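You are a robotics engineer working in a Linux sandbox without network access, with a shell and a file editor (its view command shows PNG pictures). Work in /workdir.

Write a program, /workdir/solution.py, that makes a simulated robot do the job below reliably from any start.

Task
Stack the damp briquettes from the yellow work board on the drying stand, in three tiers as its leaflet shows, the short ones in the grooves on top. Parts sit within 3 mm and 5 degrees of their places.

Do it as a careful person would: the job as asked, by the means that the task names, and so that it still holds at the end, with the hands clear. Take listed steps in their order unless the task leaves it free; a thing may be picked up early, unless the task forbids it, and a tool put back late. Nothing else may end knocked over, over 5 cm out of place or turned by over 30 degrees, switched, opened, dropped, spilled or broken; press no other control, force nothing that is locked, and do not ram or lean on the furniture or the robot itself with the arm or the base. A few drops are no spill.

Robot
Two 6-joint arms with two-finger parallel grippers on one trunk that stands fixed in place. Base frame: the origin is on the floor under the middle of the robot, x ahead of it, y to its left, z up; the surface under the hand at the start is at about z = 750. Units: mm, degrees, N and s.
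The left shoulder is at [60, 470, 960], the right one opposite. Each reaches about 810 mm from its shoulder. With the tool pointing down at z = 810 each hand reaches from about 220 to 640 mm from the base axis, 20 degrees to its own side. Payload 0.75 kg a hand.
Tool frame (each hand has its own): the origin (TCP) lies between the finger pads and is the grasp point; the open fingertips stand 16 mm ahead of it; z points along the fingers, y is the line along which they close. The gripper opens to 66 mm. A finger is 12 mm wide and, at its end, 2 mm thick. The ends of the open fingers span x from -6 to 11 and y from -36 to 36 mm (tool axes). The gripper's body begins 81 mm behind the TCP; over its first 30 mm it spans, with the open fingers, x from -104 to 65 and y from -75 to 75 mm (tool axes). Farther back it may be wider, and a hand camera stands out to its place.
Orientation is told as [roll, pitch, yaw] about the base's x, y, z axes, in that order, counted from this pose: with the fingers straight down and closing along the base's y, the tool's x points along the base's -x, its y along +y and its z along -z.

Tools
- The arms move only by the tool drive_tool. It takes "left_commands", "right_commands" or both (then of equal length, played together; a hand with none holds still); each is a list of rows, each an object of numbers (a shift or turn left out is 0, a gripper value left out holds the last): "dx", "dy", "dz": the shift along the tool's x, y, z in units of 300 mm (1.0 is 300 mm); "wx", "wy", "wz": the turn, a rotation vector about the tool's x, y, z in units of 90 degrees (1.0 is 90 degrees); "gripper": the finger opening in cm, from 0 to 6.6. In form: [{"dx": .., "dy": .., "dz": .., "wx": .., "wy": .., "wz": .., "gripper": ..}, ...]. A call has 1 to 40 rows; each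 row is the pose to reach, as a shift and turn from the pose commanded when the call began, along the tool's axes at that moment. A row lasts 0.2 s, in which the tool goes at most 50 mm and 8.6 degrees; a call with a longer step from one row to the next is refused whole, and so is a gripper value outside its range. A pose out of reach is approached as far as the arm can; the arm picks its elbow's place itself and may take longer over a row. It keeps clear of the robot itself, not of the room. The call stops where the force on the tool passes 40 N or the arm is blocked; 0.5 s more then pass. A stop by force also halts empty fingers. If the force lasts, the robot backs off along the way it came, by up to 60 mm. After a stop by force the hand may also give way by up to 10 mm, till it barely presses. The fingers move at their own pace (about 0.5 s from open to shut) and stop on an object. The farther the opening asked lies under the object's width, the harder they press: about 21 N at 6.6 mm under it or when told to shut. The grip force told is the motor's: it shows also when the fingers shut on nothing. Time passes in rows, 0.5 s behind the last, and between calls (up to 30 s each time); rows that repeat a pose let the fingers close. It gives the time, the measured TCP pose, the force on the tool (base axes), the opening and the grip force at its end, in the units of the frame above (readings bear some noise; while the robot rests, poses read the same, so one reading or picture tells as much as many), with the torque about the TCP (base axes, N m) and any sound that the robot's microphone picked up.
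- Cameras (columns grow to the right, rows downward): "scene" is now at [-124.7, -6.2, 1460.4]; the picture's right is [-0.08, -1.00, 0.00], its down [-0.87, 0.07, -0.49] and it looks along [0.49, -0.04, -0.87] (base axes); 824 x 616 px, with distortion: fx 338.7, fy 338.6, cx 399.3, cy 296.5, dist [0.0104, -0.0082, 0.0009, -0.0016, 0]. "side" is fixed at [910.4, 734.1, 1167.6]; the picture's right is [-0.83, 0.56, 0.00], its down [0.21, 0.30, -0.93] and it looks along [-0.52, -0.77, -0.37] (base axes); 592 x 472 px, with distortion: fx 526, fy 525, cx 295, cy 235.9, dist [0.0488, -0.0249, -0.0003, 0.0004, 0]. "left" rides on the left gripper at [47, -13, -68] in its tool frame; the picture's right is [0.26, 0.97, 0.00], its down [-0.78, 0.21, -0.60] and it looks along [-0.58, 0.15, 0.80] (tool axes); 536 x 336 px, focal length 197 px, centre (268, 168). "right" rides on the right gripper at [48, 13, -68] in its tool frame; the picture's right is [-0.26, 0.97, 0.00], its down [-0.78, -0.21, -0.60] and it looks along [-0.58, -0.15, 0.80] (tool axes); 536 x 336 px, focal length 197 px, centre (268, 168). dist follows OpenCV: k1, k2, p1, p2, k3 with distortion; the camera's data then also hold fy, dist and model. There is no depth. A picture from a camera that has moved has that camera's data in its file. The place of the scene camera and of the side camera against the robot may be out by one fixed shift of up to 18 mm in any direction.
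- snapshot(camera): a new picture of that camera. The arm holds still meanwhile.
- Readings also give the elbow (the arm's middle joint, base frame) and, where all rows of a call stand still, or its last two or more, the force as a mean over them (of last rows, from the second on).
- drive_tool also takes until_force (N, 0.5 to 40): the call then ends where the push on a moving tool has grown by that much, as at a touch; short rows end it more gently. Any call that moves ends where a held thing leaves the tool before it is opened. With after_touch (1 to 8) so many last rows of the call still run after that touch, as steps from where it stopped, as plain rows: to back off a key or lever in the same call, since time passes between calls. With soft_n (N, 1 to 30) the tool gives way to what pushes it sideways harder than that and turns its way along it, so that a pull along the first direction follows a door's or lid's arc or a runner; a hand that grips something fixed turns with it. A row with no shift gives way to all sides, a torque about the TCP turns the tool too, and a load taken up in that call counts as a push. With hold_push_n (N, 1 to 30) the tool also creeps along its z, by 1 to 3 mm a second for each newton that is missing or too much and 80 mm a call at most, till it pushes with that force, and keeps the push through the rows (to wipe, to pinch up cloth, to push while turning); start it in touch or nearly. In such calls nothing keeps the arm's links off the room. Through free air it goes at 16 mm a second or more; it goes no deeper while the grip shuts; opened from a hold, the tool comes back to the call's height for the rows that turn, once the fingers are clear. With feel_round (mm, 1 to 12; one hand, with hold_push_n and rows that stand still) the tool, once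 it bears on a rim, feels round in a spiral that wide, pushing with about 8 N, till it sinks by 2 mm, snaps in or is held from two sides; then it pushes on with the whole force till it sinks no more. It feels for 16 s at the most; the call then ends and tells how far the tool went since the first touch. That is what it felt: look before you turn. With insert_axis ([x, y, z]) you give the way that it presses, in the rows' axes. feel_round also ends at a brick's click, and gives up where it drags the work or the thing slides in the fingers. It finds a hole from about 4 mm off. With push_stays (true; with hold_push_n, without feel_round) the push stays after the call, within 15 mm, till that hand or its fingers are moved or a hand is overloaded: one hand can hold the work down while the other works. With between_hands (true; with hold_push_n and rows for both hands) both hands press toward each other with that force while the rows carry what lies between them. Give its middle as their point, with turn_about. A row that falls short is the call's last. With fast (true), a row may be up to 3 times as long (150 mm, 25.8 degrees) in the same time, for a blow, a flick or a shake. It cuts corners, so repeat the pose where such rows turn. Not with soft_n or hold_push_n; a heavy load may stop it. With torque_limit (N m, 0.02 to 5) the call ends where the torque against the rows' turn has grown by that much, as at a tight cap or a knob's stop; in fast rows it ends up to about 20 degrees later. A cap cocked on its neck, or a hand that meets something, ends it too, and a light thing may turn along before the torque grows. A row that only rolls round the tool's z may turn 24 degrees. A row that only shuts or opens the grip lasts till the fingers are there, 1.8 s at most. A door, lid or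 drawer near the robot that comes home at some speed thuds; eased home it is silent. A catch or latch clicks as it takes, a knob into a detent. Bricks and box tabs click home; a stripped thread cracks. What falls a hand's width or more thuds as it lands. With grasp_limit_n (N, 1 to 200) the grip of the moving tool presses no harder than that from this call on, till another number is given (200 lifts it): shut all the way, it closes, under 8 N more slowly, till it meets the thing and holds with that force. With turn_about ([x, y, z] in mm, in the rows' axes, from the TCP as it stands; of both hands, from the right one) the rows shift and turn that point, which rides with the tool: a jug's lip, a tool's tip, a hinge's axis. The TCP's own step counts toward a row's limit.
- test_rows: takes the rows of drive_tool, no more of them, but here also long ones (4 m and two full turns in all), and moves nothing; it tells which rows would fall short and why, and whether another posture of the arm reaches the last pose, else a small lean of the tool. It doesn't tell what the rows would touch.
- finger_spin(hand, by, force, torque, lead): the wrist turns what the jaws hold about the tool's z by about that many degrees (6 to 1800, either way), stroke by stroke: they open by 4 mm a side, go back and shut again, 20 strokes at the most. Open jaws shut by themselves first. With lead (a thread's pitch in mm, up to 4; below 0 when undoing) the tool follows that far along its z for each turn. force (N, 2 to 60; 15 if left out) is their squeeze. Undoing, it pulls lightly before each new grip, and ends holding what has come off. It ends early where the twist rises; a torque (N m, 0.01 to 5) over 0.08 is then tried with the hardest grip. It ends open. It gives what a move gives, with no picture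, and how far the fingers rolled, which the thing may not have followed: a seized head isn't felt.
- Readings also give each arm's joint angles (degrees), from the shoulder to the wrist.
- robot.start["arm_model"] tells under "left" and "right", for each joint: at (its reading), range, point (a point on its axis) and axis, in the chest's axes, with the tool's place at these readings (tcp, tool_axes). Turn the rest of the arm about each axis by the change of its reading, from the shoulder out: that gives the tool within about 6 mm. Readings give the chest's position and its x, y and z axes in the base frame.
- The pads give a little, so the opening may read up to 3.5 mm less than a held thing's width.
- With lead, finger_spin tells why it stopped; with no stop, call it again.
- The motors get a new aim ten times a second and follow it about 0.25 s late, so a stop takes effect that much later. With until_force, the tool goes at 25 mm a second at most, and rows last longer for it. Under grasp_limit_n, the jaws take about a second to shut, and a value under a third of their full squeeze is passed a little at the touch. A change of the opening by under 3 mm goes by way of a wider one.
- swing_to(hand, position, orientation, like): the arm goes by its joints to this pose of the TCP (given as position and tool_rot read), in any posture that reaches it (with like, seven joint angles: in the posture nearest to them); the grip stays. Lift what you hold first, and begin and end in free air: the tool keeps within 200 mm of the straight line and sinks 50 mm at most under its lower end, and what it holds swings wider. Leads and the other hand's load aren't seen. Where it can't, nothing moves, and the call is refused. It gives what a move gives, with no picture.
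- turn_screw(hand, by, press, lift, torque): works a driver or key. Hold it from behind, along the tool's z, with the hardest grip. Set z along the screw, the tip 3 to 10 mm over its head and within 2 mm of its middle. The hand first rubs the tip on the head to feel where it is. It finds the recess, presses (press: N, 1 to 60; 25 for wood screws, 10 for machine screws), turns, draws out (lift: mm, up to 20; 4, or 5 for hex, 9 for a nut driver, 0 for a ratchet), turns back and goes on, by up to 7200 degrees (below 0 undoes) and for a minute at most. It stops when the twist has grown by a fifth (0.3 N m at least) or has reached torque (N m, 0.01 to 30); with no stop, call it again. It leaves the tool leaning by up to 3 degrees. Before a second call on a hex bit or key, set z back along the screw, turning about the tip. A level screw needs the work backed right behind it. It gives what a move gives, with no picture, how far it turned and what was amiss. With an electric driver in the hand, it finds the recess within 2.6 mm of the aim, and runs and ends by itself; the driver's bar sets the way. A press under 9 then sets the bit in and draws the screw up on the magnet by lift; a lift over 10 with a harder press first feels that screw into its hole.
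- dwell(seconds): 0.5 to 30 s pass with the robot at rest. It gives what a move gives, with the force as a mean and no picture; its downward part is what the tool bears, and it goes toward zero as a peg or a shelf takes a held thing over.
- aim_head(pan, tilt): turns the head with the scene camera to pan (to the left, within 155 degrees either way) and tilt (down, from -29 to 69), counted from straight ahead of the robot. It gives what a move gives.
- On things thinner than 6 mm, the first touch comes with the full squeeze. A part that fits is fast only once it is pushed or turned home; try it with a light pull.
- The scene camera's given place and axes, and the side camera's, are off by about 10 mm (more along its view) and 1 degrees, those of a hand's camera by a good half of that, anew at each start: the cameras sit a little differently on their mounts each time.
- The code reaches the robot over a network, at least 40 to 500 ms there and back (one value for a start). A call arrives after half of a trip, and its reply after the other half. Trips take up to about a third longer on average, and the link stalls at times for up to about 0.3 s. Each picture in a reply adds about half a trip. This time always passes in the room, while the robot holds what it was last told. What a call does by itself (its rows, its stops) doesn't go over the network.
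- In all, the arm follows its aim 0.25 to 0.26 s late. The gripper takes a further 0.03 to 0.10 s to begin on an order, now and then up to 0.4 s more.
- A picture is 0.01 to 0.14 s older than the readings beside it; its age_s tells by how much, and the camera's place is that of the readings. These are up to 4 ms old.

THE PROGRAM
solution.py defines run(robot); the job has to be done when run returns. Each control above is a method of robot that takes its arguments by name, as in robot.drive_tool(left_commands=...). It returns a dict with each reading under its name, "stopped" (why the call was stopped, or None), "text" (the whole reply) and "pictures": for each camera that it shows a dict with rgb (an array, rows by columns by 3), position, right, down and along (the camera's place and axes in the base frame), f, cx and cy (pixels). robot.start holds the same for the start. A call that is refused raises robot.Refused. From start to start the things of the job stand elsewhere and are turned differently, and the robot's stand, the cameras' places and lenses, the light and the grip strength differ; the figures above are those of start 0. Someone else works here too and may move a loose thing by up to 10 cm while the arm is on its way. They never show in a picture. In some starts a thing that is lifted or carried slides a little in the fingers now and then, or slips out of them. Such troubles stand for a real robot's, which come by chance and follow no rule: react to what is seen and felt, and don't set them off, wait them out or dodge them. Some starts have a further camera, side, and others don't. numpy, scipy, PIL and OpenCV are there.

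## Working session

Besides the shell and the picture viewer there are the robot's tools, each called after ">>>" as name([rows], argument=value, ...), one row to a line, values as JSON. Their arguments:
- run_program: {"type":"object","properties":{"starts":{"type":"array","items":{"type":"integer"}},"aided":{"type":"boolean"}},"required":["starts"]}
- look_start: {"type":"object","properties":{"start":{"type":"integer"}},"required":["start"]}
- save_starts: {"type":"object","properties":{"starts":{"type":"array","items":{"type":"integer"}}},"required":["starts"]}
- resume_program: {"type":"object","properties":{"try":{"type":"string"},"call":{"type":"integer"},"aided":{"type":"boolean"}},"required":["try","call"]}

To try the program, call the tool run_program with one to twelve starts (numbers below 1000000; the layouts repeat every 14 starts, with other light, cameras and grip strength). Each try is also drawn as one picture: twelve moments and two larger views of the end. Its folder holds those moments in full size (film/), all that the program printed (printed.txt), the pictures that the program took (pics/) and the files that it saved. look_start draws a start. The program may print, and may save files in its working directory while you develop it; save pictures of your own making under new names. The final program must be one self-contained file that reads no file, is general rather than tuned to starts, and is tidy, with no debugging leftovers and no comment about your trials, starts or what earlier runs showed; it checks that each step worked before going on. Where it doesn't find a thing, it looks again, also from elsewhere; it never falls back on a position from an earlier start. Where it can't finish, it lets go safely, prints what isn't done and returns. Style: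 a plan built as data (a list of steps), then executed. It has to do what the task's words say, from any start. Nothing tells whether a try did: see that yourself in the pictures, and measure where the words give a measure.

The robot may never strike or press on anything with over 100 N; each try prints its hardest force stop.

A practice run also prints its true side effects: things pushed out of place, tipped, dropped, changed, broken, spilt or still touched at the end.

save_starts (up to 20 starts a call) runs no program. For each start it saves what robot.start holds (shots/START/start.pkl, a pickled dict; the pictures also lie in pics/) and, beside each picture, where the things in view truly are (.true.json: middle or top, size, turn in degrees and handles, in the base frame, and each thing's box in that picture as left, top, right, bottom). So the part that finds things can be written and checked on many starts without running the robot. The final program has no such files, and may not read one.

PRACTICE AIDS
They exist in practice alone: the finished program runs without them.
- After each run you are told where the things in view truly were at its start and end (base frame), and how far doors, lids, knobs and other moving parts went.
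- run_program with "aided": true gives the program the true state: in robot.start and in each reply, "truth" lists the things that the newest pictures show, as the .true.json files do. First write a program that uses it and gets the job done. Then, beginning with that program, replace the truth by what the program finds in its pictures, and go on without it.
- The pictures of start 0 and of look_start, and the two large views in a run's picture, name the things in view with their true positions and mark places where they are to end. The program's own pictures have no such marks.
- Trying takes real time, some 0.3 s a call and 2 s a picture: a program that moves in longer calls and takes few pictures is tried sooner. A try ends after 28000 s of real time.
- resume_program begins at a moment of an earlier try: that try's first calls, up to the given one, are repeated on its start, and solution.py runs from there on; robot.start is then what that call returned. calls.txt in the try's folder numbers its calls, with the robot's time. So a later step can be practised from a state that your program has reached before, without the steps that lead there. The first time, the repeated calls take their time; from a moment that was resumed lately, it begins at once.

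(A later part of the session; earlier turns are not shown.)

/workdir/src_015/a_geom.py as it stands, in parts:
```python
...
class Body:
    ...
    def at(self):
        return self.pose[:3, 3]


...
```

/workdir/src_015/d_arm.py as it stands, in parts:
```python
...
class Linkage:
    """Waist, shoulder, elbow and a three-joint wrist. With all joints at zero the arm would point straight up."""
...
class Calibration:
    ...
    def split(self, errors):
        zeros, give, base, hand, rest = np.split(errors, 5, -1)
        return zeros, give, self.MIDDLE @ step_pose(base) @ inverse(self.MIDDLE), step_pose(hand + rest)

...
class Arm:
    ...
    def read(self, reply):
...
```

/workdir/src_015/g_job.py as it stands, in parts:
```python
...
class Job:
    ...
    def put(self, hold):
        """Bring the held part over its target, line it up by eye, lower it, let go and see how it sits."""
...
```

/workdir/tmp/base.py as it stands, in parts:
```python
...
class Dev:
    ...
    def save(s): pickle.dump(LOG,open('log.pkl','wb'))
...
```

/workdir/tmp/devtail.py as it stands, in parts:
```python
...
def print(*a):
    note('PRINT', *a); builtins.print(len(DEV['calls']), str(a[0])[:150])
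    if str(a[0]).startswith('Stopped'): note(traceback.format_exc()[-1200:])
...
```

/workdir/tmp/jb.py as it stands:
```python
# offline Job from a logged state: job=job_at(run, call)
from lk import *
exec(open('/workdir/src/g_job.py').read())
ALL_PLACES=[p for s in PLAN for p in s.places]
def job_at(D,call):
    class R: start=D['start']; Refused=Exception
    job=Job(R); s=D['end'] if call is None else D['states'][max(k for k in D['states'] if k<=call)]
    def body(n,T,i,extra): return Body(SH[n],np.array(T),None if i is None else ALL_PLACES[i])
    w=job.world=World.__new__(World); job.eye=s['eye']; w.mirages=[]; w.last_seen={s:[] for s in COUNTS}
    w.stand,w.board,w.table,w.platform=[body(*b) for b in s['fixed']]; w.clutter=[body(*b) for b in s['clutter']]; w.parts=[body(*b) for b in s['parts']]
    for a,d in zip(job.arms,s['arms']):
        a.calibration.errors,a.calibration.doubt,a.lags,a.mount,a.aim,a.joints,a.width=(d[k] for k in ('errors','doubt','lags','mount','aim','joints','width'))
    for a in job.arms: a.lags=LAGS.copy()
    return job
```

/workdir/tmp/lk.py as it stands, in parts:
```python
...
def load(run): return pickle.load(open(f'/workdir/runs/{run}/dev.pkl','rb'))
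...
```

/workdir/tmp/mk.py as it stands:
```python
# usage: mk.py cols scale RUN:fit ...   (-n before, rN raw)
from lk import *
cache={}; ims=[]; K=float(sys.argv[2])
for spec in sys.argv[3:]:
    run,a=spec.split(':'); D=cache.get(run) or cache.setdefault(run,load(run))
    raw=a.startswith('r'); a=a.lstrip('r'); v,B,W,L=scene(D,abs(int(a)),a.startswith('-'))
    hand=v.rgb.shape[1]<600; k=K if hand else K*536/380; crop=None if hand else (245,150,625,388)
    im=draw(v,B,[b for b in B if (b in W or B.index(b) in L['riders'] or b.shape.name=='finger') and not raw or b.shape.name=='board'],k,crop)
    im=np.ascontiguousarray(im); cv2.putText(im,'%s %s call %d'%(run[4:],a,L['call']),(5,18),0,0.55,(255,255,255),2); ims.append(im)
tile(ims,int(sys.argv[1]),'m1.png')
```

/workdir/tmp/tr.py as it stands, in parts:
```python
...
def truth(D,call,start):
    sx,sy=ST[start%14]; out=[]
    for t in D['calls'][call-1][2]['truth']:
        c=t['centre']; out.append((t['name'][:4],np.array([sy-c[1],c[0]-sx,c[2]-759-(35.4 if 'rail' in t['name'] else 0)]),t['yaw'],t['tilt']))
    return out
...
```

```bash
cd /workdir/tmp && export OMP_NUM_THREADS=1 && cat > q18.py <<'E'
from tr import *
from scipy.spatial.transform import Rotation as R
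rows=[]
for pre in sys.argv[1:]:
  for r in sorted(glob.glob('../runs/%s*'%pre)):
    D=pickle.load(open(r+'/dev.pkl','rb')); start=int(r.split('start')[1]); L=open(r+'/log.txt').read().split('\n')
    for i,l in enumerate(L):
        w=l.split()
        if len(w)>3 and w[2]=='PUT': put=w
        if len(w)>3 and w[2]=='grip' and not w[3].startswith('(0') and put[4]=='long' and 'place' in put:
            c=int(w[0]); ih=[x for x in L[:i] if 'inhand' in x][-1].split(); at=np.array(ih[5:8],float)
            if abs(int(ih[0])-c)>1: continue
            nom=np.array([np.round((at[0]-27)/54)*54+27,0,np.round((at[2]-45.5)/56)*56+45.5])
            ts=[min(truth(D,k,start),key=lambda t:np.linalg.norm(t[1]-at)) for k in (c-1,c,c+1)]
            h=put[3]; k=c-1
            while h+'_position' not in D['calls'][k-1][2]: k-=1
            a,b=D['calls'][k-1][2],D['calls'][c-1][2]
            mv=np.array(b[h+'_position'])-a[h+'_position']
            M=R.from_euler('xyz',a[h+'_tool_rot'],degrees=True).as_matrix()@np.diag([-1,1,-1])
            pl=[x for x in L[i:] if 'PLACED' in x or 'PRINT' in x][0].split()
            rows.append((start,c,h=='left',np.sign(M[0,0]),M[0,2],at[1],ts[0][1][1],ts[1][1][1],*mv,float(ih[9]),float(ih[11]),float(pl[5]) if pl[3]=='LO' else np.nan,at[2]-nom[2],ts[0][1][2]-nom[2],float(ih[3].split('/')[1]),nom[2]))
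rows=np.array(rows); np.set_printoptions(suppress=True,linewidth=170,precision=2); np.save('q18.npy',rows)
err=rows[:,6]-rows[:,5]; jump=rows[:,7]-rows[:,6]
print('n',len(rows),'err',err.mean(),err.std(),'jump',jump.mean(),jump.std(),'final',rows[:,7].std(),'est',rows[:,5].std())
for lf in (0,1):
  for s in (-1,1):
    m=(rows[:,2]==lf)&(rows[:,3]==s); print(lf,s,m.sum(),'err',err[m].mean().round(2),err[m].std().round(2),'jump',jump[m].mean().round(2),jump[m].std().round(2))
for z in (45.5,101.5,157.5): m=rows[:,-1]==z; print(z,err[m].mean().round(2),err[m].std().round(2),jump[m].std().round(2))
print('move std',rows[:,8:11].std(0),rows[:,8:11].mean(0),'corr jump',[np.corrcoef(jump,rows[:,k])[0,1].round(2) for k in (4,8,9,10)])
m=np.isfinite(rows[:,13]); print('post est err',(rows[m,7]-rows[m,13]).std())
print(rows[np.abs(jump)>1.5])
E
python3 q18.py 014 015
```

```text
n 289 err -0.12214532871972317 0.6941631836912456 jump -0.02422145328719723 0.7030099642124363 final 0.9022984821971074 est 0.4195170321873179
0 -1 67 err -0.21 0.61 jump -0.04 0.66
0 1 35 err 0.32 0.55 jump 0.0 0.34
1 -1 184 err -0.17 0.71 jump -0.02 0.77
1 1 3 err -0.17 1.01 jump 0.0 0.82
45.5 -0.23 0.54 0.64
101.5 -0.1 0.77 0.86
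157.5 -0.04 0.73 0.57
move std [0.43 0.48 0.59] [ 0.04 -0.    0.12] corr jump [np.float64(0.09), np.float64(0.16), np.float64(-0.1), np.float64(0.11)]
post est err 0.6324652356851934
[[ 45.   177.     1.    -1.    -0.47  -0.3    1.    -1.    -0.1    0.     0.     3.6    4.5   -1.3    2.5    1.5   65.   101.5 ]
 [ 51.   176.     1.    -1.    -0.03  -1.     0.    -2.     0.     0.7   -0.3    4.6    5.    -2.1    2.7    2.5   70.   101.5 ]
 [ 51.   330.     1.    -1.    -0.     0.3    1.    -1.     0.6    0.1    0.7    3.5    4.    -0.3    1.9    1.5   67.   157.5 ]
 [ 52.   110.     1.    -1.     0.02  -0.5   -1.     1.    -0.1    0.1    0.2    3.     5.1    1.3    2.8    2.5   77.    45.5 ]
 [ 53.   172.     1.    -1.    -0.03   0.2    0.    -2.     0.1   -0.1    0.     5.8    3.5   -1.9    2.7    2.5   77.   101.5 ]
 [ 53.   322.     0.    -1.     0.04  -0.1    1.     3.     0.1   -0.1    0.7    6.     6.8     nan   2.2    1.5   43.   157.5 ]
 [ 55.   203.     1.    -1.    -0.04   0.9    3.     0.     0.6   -0.8    0.1    5.3    4.1   -0.1    3.3    3.5   71.   101.5 ]
 [ 56.    78.     1.    -1.    -0.01   0.4    1.    -1.    -0.2    1.1    0.6    4.     4.5   -1.4    2.9    2.5   79.    45.5 ]
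 [ 56.   175.     1.    -1.     0.01   0.1   -1.     2.     0.2   -0.3    0.4    2.3    5.2   -0.2    2.8    3.5   69.   101.5 ]
 [ 56.   355.     0.    -1.     0.02   0.6    1.     3.     0.     0.2    0.6    3.1    7.6     nan   2.8    2.5   66.   157.5 ]
 [ 62.   356.     0.    -1.    -0.     0.3    0.    -2.     0.7    0.2   -0.2    4.9    3.1   -2.1    3.4    3.5   62.   157.5 ]
 [ 68.   183.     1.    -1.     0.03   0.4    0.     4.     0.3   -0.4    0.6    3.     5.2    0.9    2.9    3.5   64.   101.5 ]]
```

```bash
cd /workdir/tmp && python3 - <<'E'
import numpy as np
rows=np.load('q18.npy'); jump=rows[:,7]-rows[:,6]
for z in np.unique(rows[:,15]):
    m=rows[:,15]==z; print('true z',z,m.sum(),'rms jump',np.sqrt((jump[m]**2).mean()).round(2),'n>=2',(np.abs(jump[m])>=2).sum(),'final rms',np.sqrt((rows[m,7]**2).mean()).round(2))
o=np.argsort(rows[:,14])
for p in np.array_split(o,6): print('est z',rows[p,14].mean().round(2),'true',rows[p,15].mean().round(2),'rms jump',np.sqrt((jump[p]**2).mean()).round(2))
print('z err',(rows[:,15]-rows[:,14]).mean(),(rows[:,15]-rows[:,14]).std(), rows[:,14].std())
for lo,hi in ((0,.1),(.1,.35),(.35,1)):
    m=(np.abs(rows[:,4])>=lo)&(np.abs(rows[:,4])<hi); print('pitch',lo,m.sum(),np.sqrt((jump[m]**2).mean()).round(2),(jump[m]*np.sign(rows[m,4])).mean())
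E
grep -n "" ../runs/015_start68/log.txt | grep -E "^[0-9]+:(17[5-9]|18[0-9]|20[0-9]) " | cut -d: -f2- | cut -c1-200 | grep -v drive
```

```text
true z -0.5 2 rms jump 0.0 n>=2 0 final rms 0.71
true z 0.5 49 rms jump 0.53 n>=2 0 final rms 0.77
true z 1.5 134 rms jump 0.59 n>=2 3 final rms 0.86
true z 2.5 85 rms jump 0.69 n>=2 5 final rms 0.89
true z 3.5 18 rms jump 1.53 n>=2 4 final rms 1.55
true z 4.5 1 rms jump 0.0 n>=2 0 final rms 0.0
est z 1.33 true 0.89 rms jump 0.55
est z 1.8 true 1.33 rms jump 0.63
est z 2.13 true 1.42 rms jump 0.5
est z 2.4 true 1.77 rms jump 0.56
est z 2.73 true 2.27 rms jump 1.08
est z 3.31 true 2.81 rms jump 0.74
z err -0.5363321799307954 0.5415871591001478 0.6685377215035926
pitch 0 185 0.81 0.15675675675675677
pitch 0.1 83 0.41 0.04819277108433735
pitch 0.35 21 0.65 0.14285714285714285
175 308   fit#140 step -0.0 0.0 -0.2 -0.0 -0.0 -0.0 | st39/24 ra75/43 lo75/51 lo95/56 0.2s
175 308    inhand 79/80 at -219.9 123.2 47.2 | 3.1 -0.1 5.0 axis -1.000 0.001 0.006 up -0.01 -0.00 -1.00 w 34.3
175 308 PUT left long  376 142 861 hd -0 place z 0.01 -0.00 -1.00 grip 3.1 0.0 5.0 q -48 40 76 5 67 -46
177 313   fit#142 step 0.2 0.1 0.3 -0.0 -0.0 0.1 | st99/29 bo100/28 RA89/87 RA97/91 LO90/10 LO100/15 LO71/14 0.2s
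177 313    inhand 72/68 at -81.8 1.8 132.2 | 3.1 -0.0 5.0 axis -1.000 0.001 0.008 up -0.01 -0.00 -1.00 w 34.3
182 319   fit#144 step -0.2 0.1 -0.2 0.0 -0.0 -0.0 | st95/40 bo100/22 RA95/98 ra91/77 RA98/36 LO94/17 LO100/8 LO90/10 0.2s
182 319    inhand 84/64 at -81.2 0.4 104.4 | 3.0 -0.0 5.2 axis -1.000 0.001 0.005 up -0.00 -0.00 -1.00 w 34.3
183 321    grip (42.3,) 42.2 0.0
185 323   fit#146 step 0.1 0.1 -0.1 0.0 0.0 -0.0 | st96/54 bo100/33 RA77/107 RA96/136 LO92/12 LO100/10 LO100/11 lo83/84 0.3s
185 323 PLACED LO -0.2 0.9 1.6 2.7d lags -0.10 -0.30 -0.28 -0.03 -0.08 0.07 0.17 -0.14 0.17 0.09 0.17 0.10
187 329 SCENE
188 329   fit#147 step 0.0 0.0 0.0 0.0 0.0 0.0 | ra79/96 ra89/98 lo100/36 lo100/35 lo97/36 lo100/24 lo88/24 lo100/24 lo100/24 sh100/23 sh100/29 sh100/25 0.1s
188 329 SURVEY [7, 3, 2] cpu 38
188 329 TAKE left long  556 281 777 hd -90  z -0.00 -0.00 -1.00 grip 3.8 0.0 5.0 q -23 60 56 5 67 68
200 351   fit#157 step 0.3 0.1 0.1 0.1 -0.0 0.0 | st99/66 bo100/30 RA97/106 ra89/106 RA94/109 LO92/13 LO94/16 LO75/34 0.4s
200 351    inhand 85/64 at -27.8 1.0 132.9 | 3.2 0.0 5.1 axis -1.000 -0.001 -0.013 up 0.01 0.00 -1.00 w 34.3
205 356   fit#159 step -0.2 0.2 -0.3 0.0 0.0 0.0 | st96/74 bo100/19 RA93/109 ra94/105 RA92/36 LO90/10 LO80/15 LO69/28 0.2s
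205 356    inhand 89/58 at -27.3 0.5 105.3 | 3.1 0.0 5.1 axis -1.000 -0.001 -0.014 up 0.01 0.00 -1.00 w 34.3
206 358    grip (42.3,) 42.2 0.1
208 360   fit#161 step -0.0 0.1 -0.1 0.0 0.0 -0.0 | st97/66 bo100/35 RA95/133 RA94/152 LO100/17 LO100/14 LO88/16 LO81/48 lo88/66 0.4s
208 360 PLACED LO 0.1 0.0 1.5 0.9d lags -0.01 -0.22 -0.42 -0.04 0.04 0.02 0.13 -0.07 -0.07 0.05 0.28 0.13
208 360 PRINT a long briquette has been pushed out of its place
```

```bash
cd /workdir && sh_() { awk -v a=$2 -v b=$3 '$1>=a && $1<=b' runs/015_start$1/log.txt | cut -c1-${4:-190}; }; sh_ 60 440 530 170 | grep -vE "drive [lr] 1 |SCENE"
```

```text
440 928   fit#278 step 0.0 0.0 0.0 0.0 0.0 0.0 | lo100/30 sh100/25 sh100/19 sh100/26 0.0s
440 928   fit#279 step 0.0 0.0 0.0 0.0 0.0 0.0 | sh64/14 lo48/31 lo53/19 sh68/12 sh35/15 sh31/17 0.0s
440 928 SURVEY [1, 3, 0] cpu 98
440 928 TAKE right long  760 -201 767 hd -60  z 0.75 0.20 -0.63 grip 37.3 -2.8 15.6 q 29 80 32 -33 22 -64
442 947     drive r 31 miss -0.4 -0.3 -1.7 -0.2 0.1 -0.1 dq 70.38 73.19 -33.05 -58.61 -82.38 2.69 err 0.05 0.14 -0.02 -0.08 0.20 0.01 F 0 2 1
443 947   fit#280 step 0.0 0.3 -0.2 -0.0 -0.0 -0.1 | bo100/55 lo64/67 0.0s
444 950     drive r 5 miss -0.5 -0.5 -3.3 -0.1 0.3 0.1 dq -0.82 8.89 -13.01 13.52 1.64 -14.42 err -0.06 0.26 0.01 0.41 -0.10 -0.51 F -8 -5 3
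445 950   fit#285 step -0.0 -0.1 -0.0 0.0 -0.0 -0.0 | bo100/51 lo85/52 0.0s
446 952     drive r 4 miss 0.4 0.8 2.8 -0.1 -0.4 -0.0 dq -0.61 7.92 -12.92 10.79 3.33 -11.65 err 0.10 -0.20 0.02 -0.80 0.01 0.67 F -10 -7 7
450 959    grip (0, 16) 33.8 15.9
451 961     drive r 5 miss -1.8 -0.9 -9.6 -0.2 0.5 0.1 dq -0.01 -3.72 1.53 3.49 1.87 -3.68 err -0.02 0.69 0.25 -0.34 -0.40 0.33 F 10 5 -6
452 961   fit#286 step -0.0 0.0 -0.0 0.0 -0.0 -0.0 | bo100/40 0.0s
452 961    inhand 73/73 at 236.9 329.7 19.7 | 28.1 1.1 38.6 axis -0.782 -0.015 -0.623 up 0.61 0.17 -0.77 w 33.1
452 961 PUT right long  381 -163 777 hd 120  z -0.21 0.60 -0.77 grip 46.0 -2.6 12.4 q 25 46 95 53 53 36
453 973 STOP stopped in row 13 (right hand): the held thing left the tool; the commanded pose is now the measured one ['256 616 1083', '0 -0 -1', '637 -179 877', '-8 -4 0
455 975 PRINT third tier: the right arm was stopped: stopped in row 13 (right hand): the held thing left the tool; the commanded pose is now the measured one
457 984     drive r 27 miss 0.2 -0.6 1.7 0.2 -0.4 0.0 dq -67.42 -65.92 46.25 3.54 51.12 -0.09 err -0.43 0.03 -0.33 0.42 0.13 -0.37 F 3 -3 2
458 984   fit#303 step 0.0 0.0 0.0 0.0 0.0 0.0 | sh100/25 sh100/20 sh100/27 0.0s
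458 984   fit#304 step 0.0 0.0 0.0 0.0 0.0 0.0 | lo100/29 sh67/12 sh50/12 sh40/10 sh27/12 sh31/12 sh35/20 sh28/18 sh38/21 sh15/11 lo32/19 0.1s
458 984 SURVEY [1, 3, 0] cpu 116
458 984 TAKE right long  674 -149 775 hd -67  z 0.34 0.44 -0.83 grip -14.7 0.0 13.5 q 24 76 30 20 47 -107
460 1005     drive r 28 miss -1.5 1.8 -2.4 -0.0 0.2 0.6 dq 62.56 72.03 -44.74 22.49 -52.78 -71.67 err 0.12 0.28 -0.12 0.29 0.22 -0.54 F 2 -0 2
461 1005   fit#305 step 0.5 0.0 0.1 0.0 0.1 0.0 | st93/27 bo100/36 lo85/66 0.1s
462 1008     drive r 5 miss -1.2 -1.7 -3.5 -0.3 0.3 0.0 dq 1.20 7.08 -7.34 0.97 -0.39 1.51 err -0.07 0.07 0.40 -0.09 -0.07 -0.11 F -10 -4 1
463 1008   fit#310 step -0.3 -0.3 -0.3 -0.0 -0.1 0.0 | st95/28 bo100/31 lo78/77 0.1s
464 1011     drive r 4 miss -0.1 -1.5 -2.4 -0.1 0.3 -0.1 dq 0.89 6.47 -8.34 -1.35 0.85 2.45 err -0.13 0.23 -0.07 0.05 0.16 0.00 F -11 -5 2
468 1017    grip (0, 16) 34.2 14.4
469 1020     drive r 5 miss -0.2 0.2 -1.2 0.1 -0.1 -0.0 dq -0.01 -2.86 -0.18 -1.26 2.77 1.78 err 0.01 0.00 0.29 0.24 -0.37 -0.22 F 10 5 -4
470 1020   fit#311 step 0.0 -0.1 0.0 0.0 0.0 0.0 | bo100/15 0.1s
470 1020    inhand 97/70 at 188.0 235.1 48.6 | -10.4 0.1 18.4 axis -0.957 0.001 0.291 up -0.29 0.00 -0.96 w 34.2
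470 1020 PUT right long  382 -163 777 hd 150  z -0.25 0.14 -0.96 grip -15.3 -0.1 14.6 q 38 49 77 16 63 -125
471 1034     drive r 18 miss 0.8 1.1 -1.6 0.0 -0.1 -0.0 dq 13.99 -25.63 43.53 -6.85 18.59 -15.94 err 0.07 0.33 -0.28 -0.02 -0.16 0.05 F 2 1 1
472 1034   fit#313 step -0.1 0.5 0.2 -0.1 0.0 -0.0 | st98/97 bo100/19 RA100/12 0.3s
472 1034    inhand 81/53 at 203.4 -53.9 46.2 | -10.3 0.1 18.1 axis -0.958 -0.000 0.287 up -0.29 0.00 -0.96 w 34.2
473 1037     drive r 4 miss 0.4 -0.0 0.4 0.0 -0.1 0.1 dq 0.03 2.29 0.75 0.35 -2.96 -0.95 err -0.02 -0.03 -0.04 -0.04 0.01 -0.09 F 1 -0 2
475 1038   fit#315 step -0.1 0.1 -0.2 0.0 0.0 -0.0 | st100/55 bo100/20 0.2s
475 1038    inhand 70/64 at 204.7 -54.5 20.0 | -10.3 0.1 18.1 axis -0.957 -0.001 0.289 up -0.29 0.00 -0.96 w 34.2
476 1041    grip (42.2,) 42.5 0.0
477 1044     drive r 6 miss -0.6 -0.2 -0.4 -0.2 0.2 -0.0 dq -1.25 -3.29 -2.48 -1.00 5.84 0.75 err 0.04 0.10 -0.08 -0.07 0.24 0.16 F 0 -0 -4
478 1044   fit#317 step -0.1 -0.5 -0.1 0.0 -0.0 -0.0 | st100/91 bo100/28 RA100/34 lo72/79 0.4s
478 1044 PLACED  lags -0.19 -0.18 -0.27 -0.04 -0.25 -0.27 0.08 -0.21 0.22 0.13 0.10 -0.10
480 1052     drive r 26 miss -1.2 0.3 0.2 -0.3 0.1 -0.2 dq -77.22 -57.70 19.54 -14.37 28.41 83.87 err 0.12 -0.28 0.18 -0.30 -0.02 0.28 F 3 -3 2
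481 1052   fit#318 step 0.0 0.0 0.0 0.0 0.0 0.0 | sh100/26 sh100/19 sh100/26 lo100/35 0.0s
481 1052   fit#319 step 0.0 0.0 0.0 0.0 0.0 0.0 | sh60/15 sh50/14 sh50/12 sh20/10 sh67/12 sh28/18 sh33/24 sh33/12 lo33/15 0.1s
481 1052 SURVEY [1, 3, 0] cpu 140
481 1052 TAKE left long  381 -166 777 hd 151  z 0.62 -0.34 -0.70 grip 6.2 0.0 0.8 q -73 75 38 49 39 110
483 1073     drive l 38 miss -3.3 -4.0 11.2 0.1 -0.4 -0.1 dq -113.38 70.81 -39.19 53.50 -54.46 64.85 err -0.54 -0.46 -1.30 -0.98 1.55 1.53 F 1 -1 2
484 1073   fit#320 step 0.6 -0.2 -0.5 0.0 0.1 -0.0 | st98/108 bo100/36 RA100/34 LO94/16 sh98/55 lo99/80 0.2s
486 1077 PRINT third tier: the left arm did not get where it was sent
488 1088     drive l 39 miss -1.4 0.1 -2.9 0.2 0.2 0.4 dq 113.05 -72.27 44.11 -51.03 53.35 -68.72 err -0.01 -0.20 0.72 0.28 -0.48 -0.40 F 3 2 0
489 1088   fit#325 step 0.0 0.0 0.0 0.0 0.0 0.0 | sh100/25 sh100/20 sh100/26 lo100/33 0.0s
489 1088   fit#326 step 0.0 0.0 0.0 0.0 0.0 0.0 | sh64/14 sh51/11 sh30/13 sh27/14 sh75/12 sh50/22 sh48/18 sh43/19 sh24/17 0.0s
489 1088 SURVEY [1, 3, 0] cpu 151
489 1088 TAKE left long  381 -166 776 hd 151  z 0.62 -0.34 -0.71 grip -15.8 0.0 6.2 q -74 73 41 48 39 -71
491 1110     drive l 38 miss -1.3 -0.3 -2.2 -0.0 0.1 -0.5 dq -114.39 68.80 -38.39 51.74 -53.07 -114.30 err -0.03 0.05 0.34 0.15 -0.59 -0.02 F -1 -0 3
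492 1110   fit#327 step 0.2 -0.2 -0.3 0.1 -0.0 0.1 | st89/115 bo49/69 RA94/18 LO100/23 sh96/27 lo98/57 0.4s
493 1114     drive l 5 miss 1.4 2.2 -3.6 0.2 0.2 0.0 dq 2.42 6.29 -7.03 -0.86 -0.99 2.57 err 0.25 0.09 0.46 0.02 -0.42 -0.14 F -2 7 2
494 1114   fit#332 step 0.1 -0.2 0.0 0.0 0.0 0.1 | st58/91 bo28/69 RA71/8 sh95/19 sh100/12 lo98/45 0.4s
494 1114   fit#333 step 0.4 -0.4 -0.4 0.2 0.1 0.2 | st58/95 bo32/68 RA76/8 sh95/19 sh100/13 lo96/45 0.4s
494 1114 PRINT third tier: the left hand's picture does not show what was expected
496 1126     drive l 39 miss 0.8 0.8 -0.8 0.1 0.0 0.0 dq 111.76 -75.03 43.91 -51.33 55.54 112.28 err -0.03 0.16 0.02 0.08 -0.24 -0.02 F 4 2 2
497 1126   fit#334 step 0.0 0.0 0.0 0.0 0.0 0.0 | sh100/26 sh100/20 sh100/26 lo100/35 0.0s
497 1126   fit#335 step 0.0 0.0 0.0 0.0 0.0 0.0 | sh60/15 lo29/24 lo35/15 sh33/14 sh39/20 0.0s
497 1126 SURVEY [1, 3, 0] cpu 165
497 1126 TAKE left long  380 -166 777 hd 151  z 0.62 -0.34 -0.70 grip -0.8 0.0 6.2 q -73 76 36 46 40 -67
499 1155     drive l 38 miss -0.2 0.6 -1.1 -0.1 -0.1 -0.3 dq -113.31 70.18 -41.13 50.72 -53.09 -112.06 err 0.01 -0.14 0.59 0.56 -0.51 -0.44 F -0 -1 2
500 1155   fit#336 step 0.1 -0.1 -0.4 0.1 0.0 0.1 | st80/111 bo54/68 RA89/25 LO89/27 sh100/25 sh100/24 lo97/68 0.3s
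501 1158     drive l 5 miss 0.6 1.5 -3.0 0.3 0.1 0.0 dq 2.33 7.11 -8.71 -2.29 -0.18 3.87 err 0.09 0.15 0.24 0.12 -0.11 -0.10 F -2 8 2
502 1158   fit#341 step -0.0 0.1 0.0 0.0 0.0 -0.0 | st61/92 bo59/63 RA83/13 sh95/19 sh92/12 lo87/55 0.2s
503 1161     drive l 4 miss 0.2 1.5 -1.2 0.3 0.3 0.3 dq 1.46 6.14 -8.64 -2.41 0.32 4.15 err 0.06 0.05 -0.07 -0.50 0.38 0.35 F -3 9 2
505 1165    grip (0, 16) 34.2 16.6
506 1167     drive l 4 miss 0.4 1.9 -5.2 0.3 0.1 0.3 dq 0.00 -3.29 0.60 -2.11 1.91 2.84 err 0.06 0.36 0.17 0.20 -0.02 -0.41 F 3 -9 -6
507 1167   fit#342 step -0.1 -0.3 0.2 -0.0 -0.0 -0.1 | st89/82 bo30/44 RA100/7 RA86/11 sh91/33 0.2s
507 1167    inhand 71/24 at 202.0 -54.5 44.3 | 3.3 -0.0 4.1 axis -0.701 0.001 0.714 up -0.71 0.00 -0.70 w 34.2
507 1167 PUT left long  563 206 776 hd 62  z -0.34 -0.63 -0.70 grip -0.6 0.0 5.2 q -13 73 43 -43 80 123
509 1189     drive l 32 miss 2.3 1.4 -0.2 -0.2 -0.1 0.3 dq 59.49 -2.54 4.89 -87.28 41.59 185.80 err 0.24 0.28 -0.48 -0.14 0.06 -0.01 F -2 1 0
510 1189   fit#344 step 0.4 -0.6 -0.2 -0.0 -0.0 0.1 | st93/79 bo77/47 RA94/28 RA95/44 LO100/7 0.4s
510 1189    inhand 67/27 at -165.5 131.7 47.3 | 3.6 -0.0 4.0 axis -0.702 0.001 0.712 up -0.71 0.00 -0.70 w 34.2
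511 1193     drive l 4 miss 3.0 2.5 1.4 -0.2 -0.5 0.3 dq -0.37 2.39 -0.15 0.13 -1.62 1.22 err 0.35 -0.08 -0.17 -0.07 -0.16 0.21 F -5 1 1
514 1196   fit#361 step 0.2 -0.0 0.1 -0.0 -0.0 0.0 | st100/35 bo100/27 RA93/36 RA98/51 LO100/10 LO92/11 0.3s
514 1196    inhand 78/23 at -163.5 129.6 18.6 | 3.3 -0.0 3.9 axis -0.702 0.001 0.712 up -0.71 0.00 -0.70 w 34.2
515 1198    grip (42.2,) 42.1 0.1
516 1201     drive l 6 miss 0.8 -1.6 2.3 -0.2 -0.2 -0.2 dq 2.75 -0.90 -3.98 1.19 5.30 -1.46 err -0.12 0.04 -0.51 -0.11 0.27 -0.14 F 1 0 -4
517 1201   fit#363 step 0.3 -0.2 0.4 -0.0 -0.1 0.0 | st96/106 bo75/56 RA99/31 RA95/55 LO100/8 LO100/8 LO96/10 lo82/71 0.4s
517 1201 PLACED  lags -0.13 -0.28 -0.09 -0.13 -0.22 -0.19 0.07 -0.17 0.12 0.24 0.07 0.12
519 1209     drive l 24 miss 0.9 -0.4 1.7 0.1 -0.3 0.0 dq 47.04 -80.68 57.21 41.79 7.38 -83.75 err -0.12 -0.09 -0.25 -0.10 0.04 -0.12 F 4 2 1
520 1209   fit#364 step 0.0 0.0 0.0 0.0 0.0 0.0 | sh100/26 sh100/24 sh100/25 lo100/14 0.0s
520 1209   fit#365 step 0.0 0.0 0.0 0.0 0.0 0.0 | sh58/12 sh33/15 sh73/11 sh12/8 lo54/26 sh13/15 sh45/20 0.1s
520 1209 SURVEY [1, 3, 0] cpu 201
520 1209 TAKE left long  562 206 776 hd -118  z 0.00 0.00 -1.00 grip 3.8 0.0 5.0 q -27 62 53 0 63 -85
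522 1219     drive l 22 miss -0.9 -2.3 -0.7 0.2 -0.2 -0.4 dq -63.70 64.92 -46.11 0.47 -20.41 -121.41 err -0.36 0.04 0.06 0.27 -0.17 -0.00 F -8 3 1
523 1219   fit#366 step 0.6 0.2 -0.4 -0.1 0.1 -0.1 | st100/32 bo100/40 RA100/19 lo100/89 0.1s
524 1222     drive l 6 miss -0.7 0.2 0.3 0.2 0.1 -0.1 dq 0.27 2.94 2.55 -0.21 -5.51 -0.02 err -0.06 -0.08 0.10 0.13 0.11 -0.01 F 1 -1 3
525 1222   fit#371 step 0.2 0.1 0.4 -0.0 0.0 -0.0 | st97/32 bo100/12 lo95/95 0.1s
526 1226     drive l 5 miss 0.1 -0.1 1.2 0.2 0.2 0.2 dq 0.06 2.82 0.82 -0.11 -3.77 0.29 err -0.05 0.08 -0.41 0.13 0.57 -0.32 F -1 1 3
529 1231    grip (0, 16) 34.2 16.5
530 1233     drive l 5 miss 0.3 0.9 -1.3 0.1 0.3 -0.0 dq -0.00 -2.75 -0.82 -0.00 3.57 0.01 err 0.13 0.31 -0.34 -0.10 0.33 0.19 F 4 -2 -4
```

```bash
cd /workdir/tmp && export OMP_NUM_THREADS=1 && cat > cl.py <<'E'
from jb import *
D=load(sys.argv[1]); h=sys.argv[2]; lk=Linkage(D['start'],h)
for c in range(int(sys.argv[3]),int(sys.argv[4])+1):
    n,kw,rep=D['calls'][c-1]
    if n=='snapshot': print(c,n); continue
    rows=kw.get(h+'_commands',[])
    print(c,n,len(rows),rep.get('clock'),rep.get('stopped'),rep[h+'_position'],rep[h+'_tool_rot'],rep[h+'_joint angles'],rep[h+'_wrist_force'],[k for k in rep if k.startswith(('note','sound','fell'))])
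E
python3 cl.py 015_start60 left 481 488; python3 mk.py 2 1.4 015_start60:320 015_start60:332 015_start60:287 015_start66:$(grep -B3 "163 .*PRINT" ../runs/015_start66/log.txt | grep -o "fit#[0-9]*" | tail -1 | cut -c5-); grep -B5 "163 .*PRINT" ../runs/015_start66/log.txt | cut -c1-200
```

```text
481 snapshot
482 drive_tool 20 1068.7 None [520.4, 256.7, 1045.9] [18.5, 23.9, -123.2] [33.6, 15.8, 0.0, 76.7, -24.5, 69.4, -88.5] [-5.0, 3.6, -1.1] []
483 drive_tool 19 1073.1 None [298.1, -130.6, 843.2] [-2.6, 46.5, 144.1] [77.6, 49.1, 0.0, 66.7, -52.5, 40.6, -103.0] [0.6, -1.1, 1.9] []
484 snapshot
485 drive_tool 8 1075.7 None [311.2, -137.4, 835.8] [-2.4, 46.4, 144.2] [76.3, 51.8, 0.0, 63.0, -51.1, 40.2, -105.5] [-1.9, 7.5, 4.6] []
486 swing_to 0 1076.9 None [311.6, -137.5, 835.9] [-2.3, 46.5, 144.2] [76.3, 51.8, 0.0, 62.9, -51.2, 40.2, -105.4] [0.0, -2.1, 1.2] []
487 drive_tool 21 1082.5 None [524.1, 374.3, 1058.4] [18.3, 16.9, -100.2] [19.4, 11.1, 0.0, 79.5, -19.6, 74.0, -80.7] [6.4, -2.5, 1.0] []
488 drive_tool 20 1087.5 None [258.6, 620.1, 1077.1] [0.2, 0.2, 0.4] [-36.9, -20.7, 0.0, 107.8, -0.3, 93.0, -36.5] [2.7, 2.3, 0.4] []
160 312     drive r 1 miss -0.4 -0.3 -0.0 0.1 0.0 -0.2 dq 0.16 0.37 0.13 -0.03 -0.44 0.00 err -0.12 -0.03 0.13 0.26 -0.05 -0.20 F -1 -2 2
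161 314    grip (0, 16) 34.3 15.6
162 315     drive r 4 miss -0.5 0.3 -1.6 -0.1 0.0 0.1 dq -0.05 -5.59 -0.41 -2.58 5.56 3.38 err 0.14 0.27 0.07 0.02 -0.29 -0.03 F 0 0 -5
163 315   fit#104 step -0.2 -0.1 -0.0 0.0 0.0 0.0 | bo35/26 sh89/9 0.0s
163 315   fit#105 step -0.5 -0.1 -0.0 0.0 0.0 0.0 | bo31/26 sh78/9 0.0s
163 315 PRINT second tier: the right hand's picture does not show what was expected
```

View /workdir/tmp/m1.png

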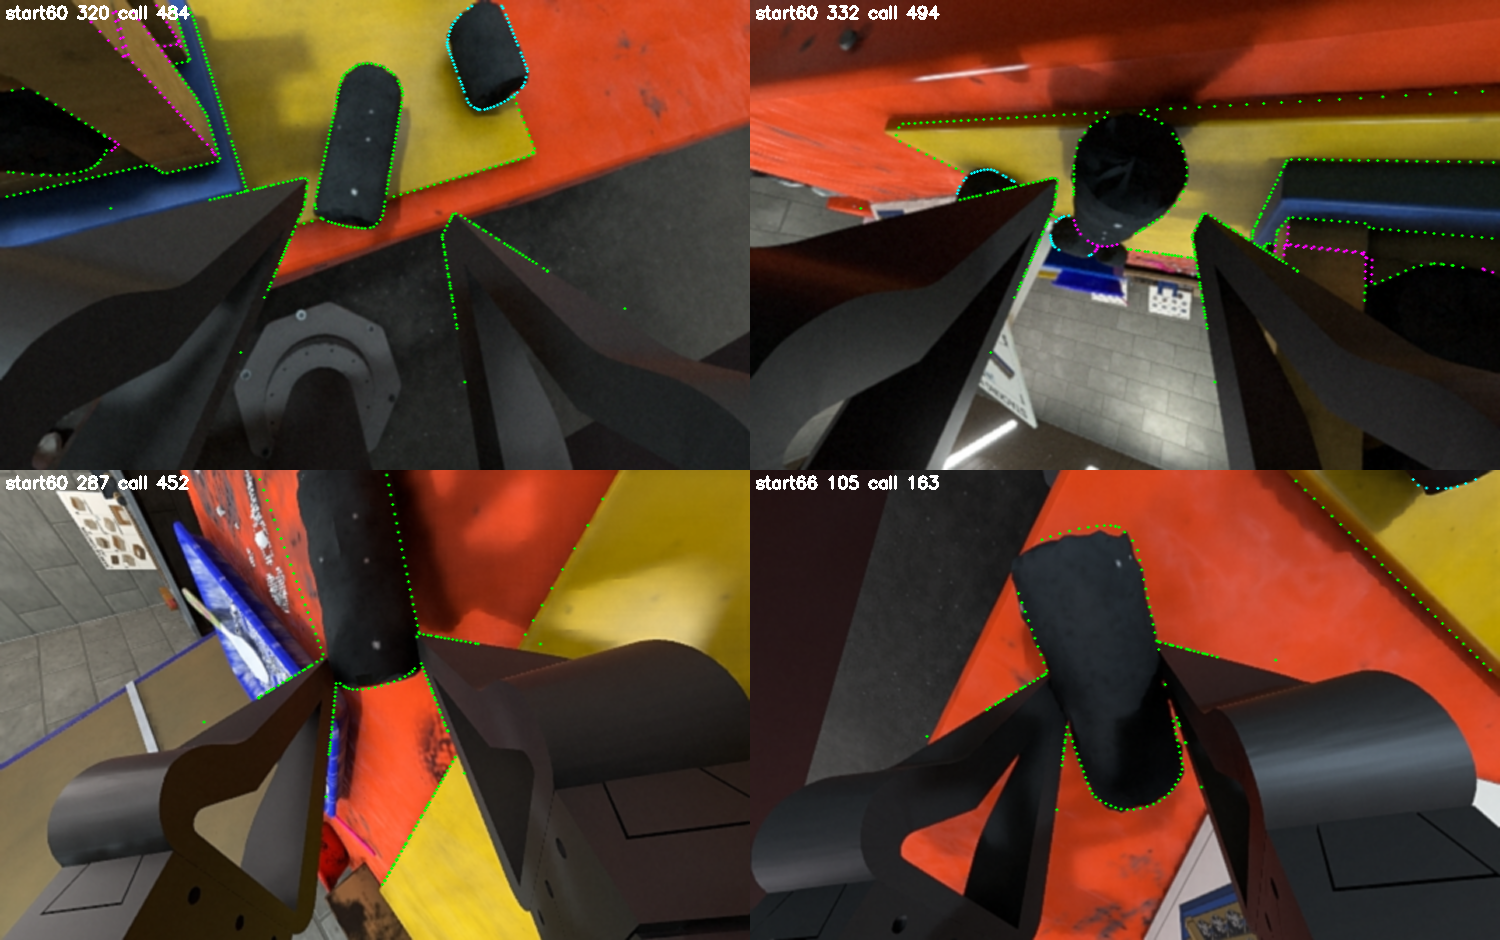

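```bash
cd /workdir && sh_() { awk -v a=$2 -v b=$3 '$1>=a && $1<=b' runs/015_start$1/log.txt | cut -c1-${4:-190}; }; sh_ 58 456 464 170 | grep -vE "drive [lr] 1 |SCENE"; echo; sh_ 58 507 524 150 | grep -vE "drive|SCENE"; echo; sh_ 57 441 458 150 | grep -vE "drive|SCENE"; echo; sh_ 68 456 466 150 | grep -vE "drive|SCENE"; echo; sh_ 56 246 268 170 | grep -vE "drive [lr] 1 |SCENE"
```

```text
456 761     drive r 6 miss 0.6 -0.9 0.6 0.0 -0.0 -0.3 dq -0.68 -3.15 -1.70 -0.04 4.90 0.10 err -0.08 -0.17 0.19 -0.06 -0.05 0.19 F 2 5 -2
457 761   fit#309 step -0.0 -0.2 -0.1 0.0 0.0 0.0 | bo100/53 RA80/9 LO100/18 LO95/37 sh65/27 LO100/30 0.2s
457 761 PLACED SH 0.8 -1.0 1.3 0.3d lags -0.00 -0.67 -0.10 -0.18 -0.37 -0.02 0.23 -0.34 0.63 0.07 0.00 0.18
459 768     drive r 30 miss -1.1 -0.3 1.5 0.1 -0.1 0.0 dq -100.48 -58.40 52.53 -8.63 22.51 -11.33 err -0.35 -0.09 -0.22 0.14 0.30 -0.33 F 3 -2 2
460 768   fit#310 step 0.0 0.0 0.0 0.0 0.0 0.0 | sh100/38 sh100/25 0.0s
460 768 SURVEY [0, 2, 0] cpu 85
460 768 TAKE right short 530 -237 777 hd -2  z -0.00 -0.21 -0.98 grip 0.0 2.5 6.7 q 31 64 50 -10 73 128
460 768 PRINT outer grooves: the right arm has no free way
461 768   fit#312 step 0.0 0.0 0.0 0.0 0.0 0.0 | sh100/38 sh100/26 0.0s
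461 768 SURVEY [0, 2, 0] cpu 88
461 768 TAKE right short 530 -237 777 hd -2  z -0.01 -0.31 -0.95 grip 0.0 2.5 6.7 q 33 68 43 -15 80 -49
463 779     drive r 25 miss -1.7 -0.0 -2.2 -0.3 0.1 0.1 dq 75.18 78.58 -63.02 -14.82 -5.38 -10.79 err 0.18 -0.12 0.73 -0.20 -0.33 0.17 F 1 -0 2
464 779   fit#314 step 0.0 -0.2 0.0 0.0 0.0 -0.0 | bo100/85 sh100/66 0.0s

509 850 SURVEY [0, 1, 0] cpu 96
509 850 TAKE left short 485 10 776 hd 61  z 0.27 -0.15 -0.95 grip 0.0 5.0 5.1 q -49 68 42 8 52 -24
512 858   fit#358 step 0.1 0.1 0.2 -0.0 0.0 0.0 | bo100/68 sh97/58 0.1s
514 860   fit#363 step 0.1 -0.0 0.2 0.0 -0.0 0.0 | bo100/57 sh97/59 0.1s
517 864    grip (0, 16) 54.5 14.5
519 866   fit#364 step 0.0 -0.0 0.0 -0.0 0.0 0.0 | bo100/33 0.0s
519 866    inhand 90/52 at 40.6 170.9 45.4 | 2.9 -0.1 6.1 axis -0.001 -1.000 -0.001 up 0.21 0.00 -0.98 w 54.5
519 866 PUT left short 313 104 940 hd 0 place z -0.00 0.21 -0.98 grip -0.1 4.2 5.4 q -58 37 65 7 87 30
521 870   fit#366 step -0.1 0.1 -0.6 0.0 -0.0 -0.0 | st77/13 bo99/87 RA96/60 RA97/34 LO97/31 LO84/62 LO100/34 SH75/17 SH87/21 0.4s
521 870    grain moved
521 870    inhand 80/32 at -53.6 1.0 213.9 | 2.9 -0.1 6.1 axis -0.001 -1.000 -0.001 up 0.21 0.00 -0.98 w 54.3
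521 870 PRINT outer grooves: it is not clear how the short briquette sits in the hand
524 877 SURVEY [0, 1, 0] cpu 97
524 877 PUT left short 445 254 776 hd 60  z -0.18 0.10 -0.98 grip -0.1 4.2 5.4 q -29 52 73 1 66 0

442 781   fit#349 step 0.0 0.0 0.0 0.0 0.0 0.0 | sh100/26 sh100/23 0.0s
442 781   fit#350 step 0.0 0.0 0.0 0.0 0.0 0.0 | lo67/21 lo69/17 lo81/14 lo75/16 sh59/17 0.0s
442 781 SURVEY [0, 2, 0] cpu 113
442 781 TAKE right short 355 -305 767 hd 74  z -0.00 -0.00 -1.00 grip 0.0 3.8 6.0 q 33 31 116 2 33 -131
445 788   fit#351 step 0.0 0.4 -0.2 -0.0 0.0 -0.0 | st100/18 bo97/37 sh100/60 0.1s
447 791   fit#356 step 0.0 -0.0 -0.0 -0.0 -0.0 0.0 | bo100/33 sh93/72 0.1s
450 796    grip (0, 16) 54.3 14.3
452 797   fit#357 step -0.0 -0.1 -0.0 0.0 0.0 -0.0 | bo100/23 0.0s
452 797    inhand 74/53 at 403.2 -35.9 37.9 | 3.8 -0.1 5.8 axis -0.001 -1.000 -0.000 up 0.00 0.00 -1.00 w 54.3
452 797 PUT right short 384 47 940 hd 1 place z -0.01 0.50 -0.87 grip -0.1 3.8 5.8 q 53 47 53 22 57 135
456 808   fit#359 step -0.0 0.0 -0.1 -0.0 -0.0 0.0 | bo100/82 RA98/43 RA99/40 LO77/26 LO78/37 LO60/30 SH62/23 0.5s
456 808    grain moved
456 808    inhand 45/21 at 53.6 -0.9 212.8 | 3.8 -0.1 5.8 axis -0.001 -1.000 -0.000 up 0.00 0.00 -1.00 w 54.3
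456 808 PRINT outer grooves: it is not clear how the short briquette sits in the hand
456 808 PUT right short 484 -182 777 hd 121  z -0.00 0.00 -1.00 grip -0.1 3.8 5.8 q 35 54 67 2 59 5

458 808   fit#355 step 0.0 0.0 0.0 0.0 0.0 0.0 | sh100/23 sh100/30 sh100/26 0.0s
458 808 SURVEY [1, 3, 0] cpu 94
458 808 TAKE left long  507 19 776 hd 90  z -0.00 -0.50 -0.86 grip 7.8 0.0 5.9 q -39 71 40 -25 56 -113
461 816   fit#357 step 0.3 -0.4 -0.2 0.1 -0.1 -0.0 | st98/140 bo100/15 RA89/52 lo0/83 LO81/26 LO77/30 LO81/16 LO88/24 0.6s
461 816 PRINT third tier: the long briquette is not where it seemed to be
464 823   fit#362 step 0.0 0.0 0.0 0.0 0.0 0.0 | sh100/23 sh100/31 sh100/26 0.0s
464 823 SURVEY [0, 3, 0] cpu 95

247 499     drive l 22 miss -1.5 -1.6 -1.5 0.3 0.4 -0.5 dq -60.19 64.45 -43.93 -31.12 -30.70 -140.03 err -0.23 0.39 -0.54 0.26 0.64 -0.18 F -7 3 0
248 499   fit#177 step 0.0 0.0 0.0 -0.2 0.1 -0.1 | st97/178 bo97/37 ra96/102 ra92/167 RA98/48 LO100/10 0.3s
249 502     drive l 5 miss -0.2 1.3 -0.8 0.1 0.3 -0.1 dq -1.77 4.01 -0.72 -0.75 -4.34 0.38 err 0.14 0.15 -0.16 -0.01 0.42 0.07 F -5 4 1
250 502   fit#178 step -0.1 -0.1 0.1 -0.1 0.0 -0.1 | st95/147 bo100/25 ra93/102 ra93/186 LO96/28 0.2s
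251 505     drive l 5 miss -0.4 1.3 -1.1 -0.0 0.4 0.1 dq -1.60 3.88 -2.25 -0.28 -2.57 -0.48 err 0.15 0.06 0.11 -0.18 0.16 0.03 F -7 4 1
253 509    grip (0, 200) 13.2 33.2
254 511     drive l 5 miss -1.0 0.2 -2.5 0.1 0.3 -0.1 dq 0.01 -2.60 -1.00 1.17 3.11 -2.18 err -0.00 0.23 0.01 -0.05 0.12 0.01 F 3 -2 -4
255 511   fit#179 step -0.2 -0.1 0.1 -0.1 -0.0 -0.0 | st95/144 bo100/22 ra97/113 0.2s
255 511    inhand 90/126 at -4.4 237.0 27.4 | -22.8 0.4 48.1 axis -0.865 0.000 -0.502 up 0.50 -0.00 -0.87 w 13.2
255 511 PUT left rail 285 115 843 hd -90 place z -0.01 0.50 -0.87 grip 4.4 -0.2 53.0 q -63 50 58 12 100 27
256 514 STOP stopped in row 7 (left hand): the held thing left the tool; the commanded pose is now the measured one ['554 117 1016', '-1 -0 2', '239 -619 1100', '-1 0 1']
258 517 PRINT second pair of rails: the left arm was stopped: stopped in row 7 (left hand): the held thing left the tool; the commanded pose is now the measured one
260 524     drive l 22 miss 0.1 -0.8 2.2 0.2 -0.5 0.0 dq 63.81 -71.43 90.34 27.30 -1.37 161.89 err -0.05 -0.39 -0.10 -0.14 -0.04 -0.06 F 3 2 1
261 524   fit#181 step 0.0 0.0 0.0 0.0 0.0 0.0 | ra87/115 lo100/35 lo100/38 lo100/25 lo100/22 sh100/23 sh100/26 sh100/23 0.0s
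261 524 SURVEY [4, 3, 2] cpu 44
261 524 TAKE left rail 556 115 759 hd -87  z 0.02 -0.50 -0.87 grip 4.8 0.0 52.7 q -27 65 45 -31 57 -105
263 531     drive l 23 miss -2.3 -1.4 1.2 -0.0 -0.2 -0.1 dq -60.59 65.49 -45.50 -30.61 -30.57 -141.08 err -0.24 -0.51 0.75 -0.05 -0.43 0.13 F -5 2 1
264 531   fit#184 step -0.2 -0.3 0.0 -0.1 -0.0 -0.0 | st98/169 bo100/40 ra96/106 RA97/42 ra87/120 0.3s
265 535     drive l 6 miss 0.7 0.4 0.7 0.0 0.1 0.1 dq -1.80 4.83 -1.90 -0.52 -3.31 0.01 err 0.06 0.08 -0.32 0.10 0.27 -0.26 F -6 5 2
266 535   fit#185 step -0.2 -0.0 0.2 -0.1 0.0 -0.0 | st97/135 bo97/29 ra97/115 ra93/186 0.2s
267 538     drive l 5 miss 0.2 1.3 0.2 0.3 0.1 -0.0 dq -1.46 3.95 -2.19 -0.33 -2.32 -0.13 err 0.05 0.01 -0.18 0.38 0.34 -0.23 F -7 3 2
```

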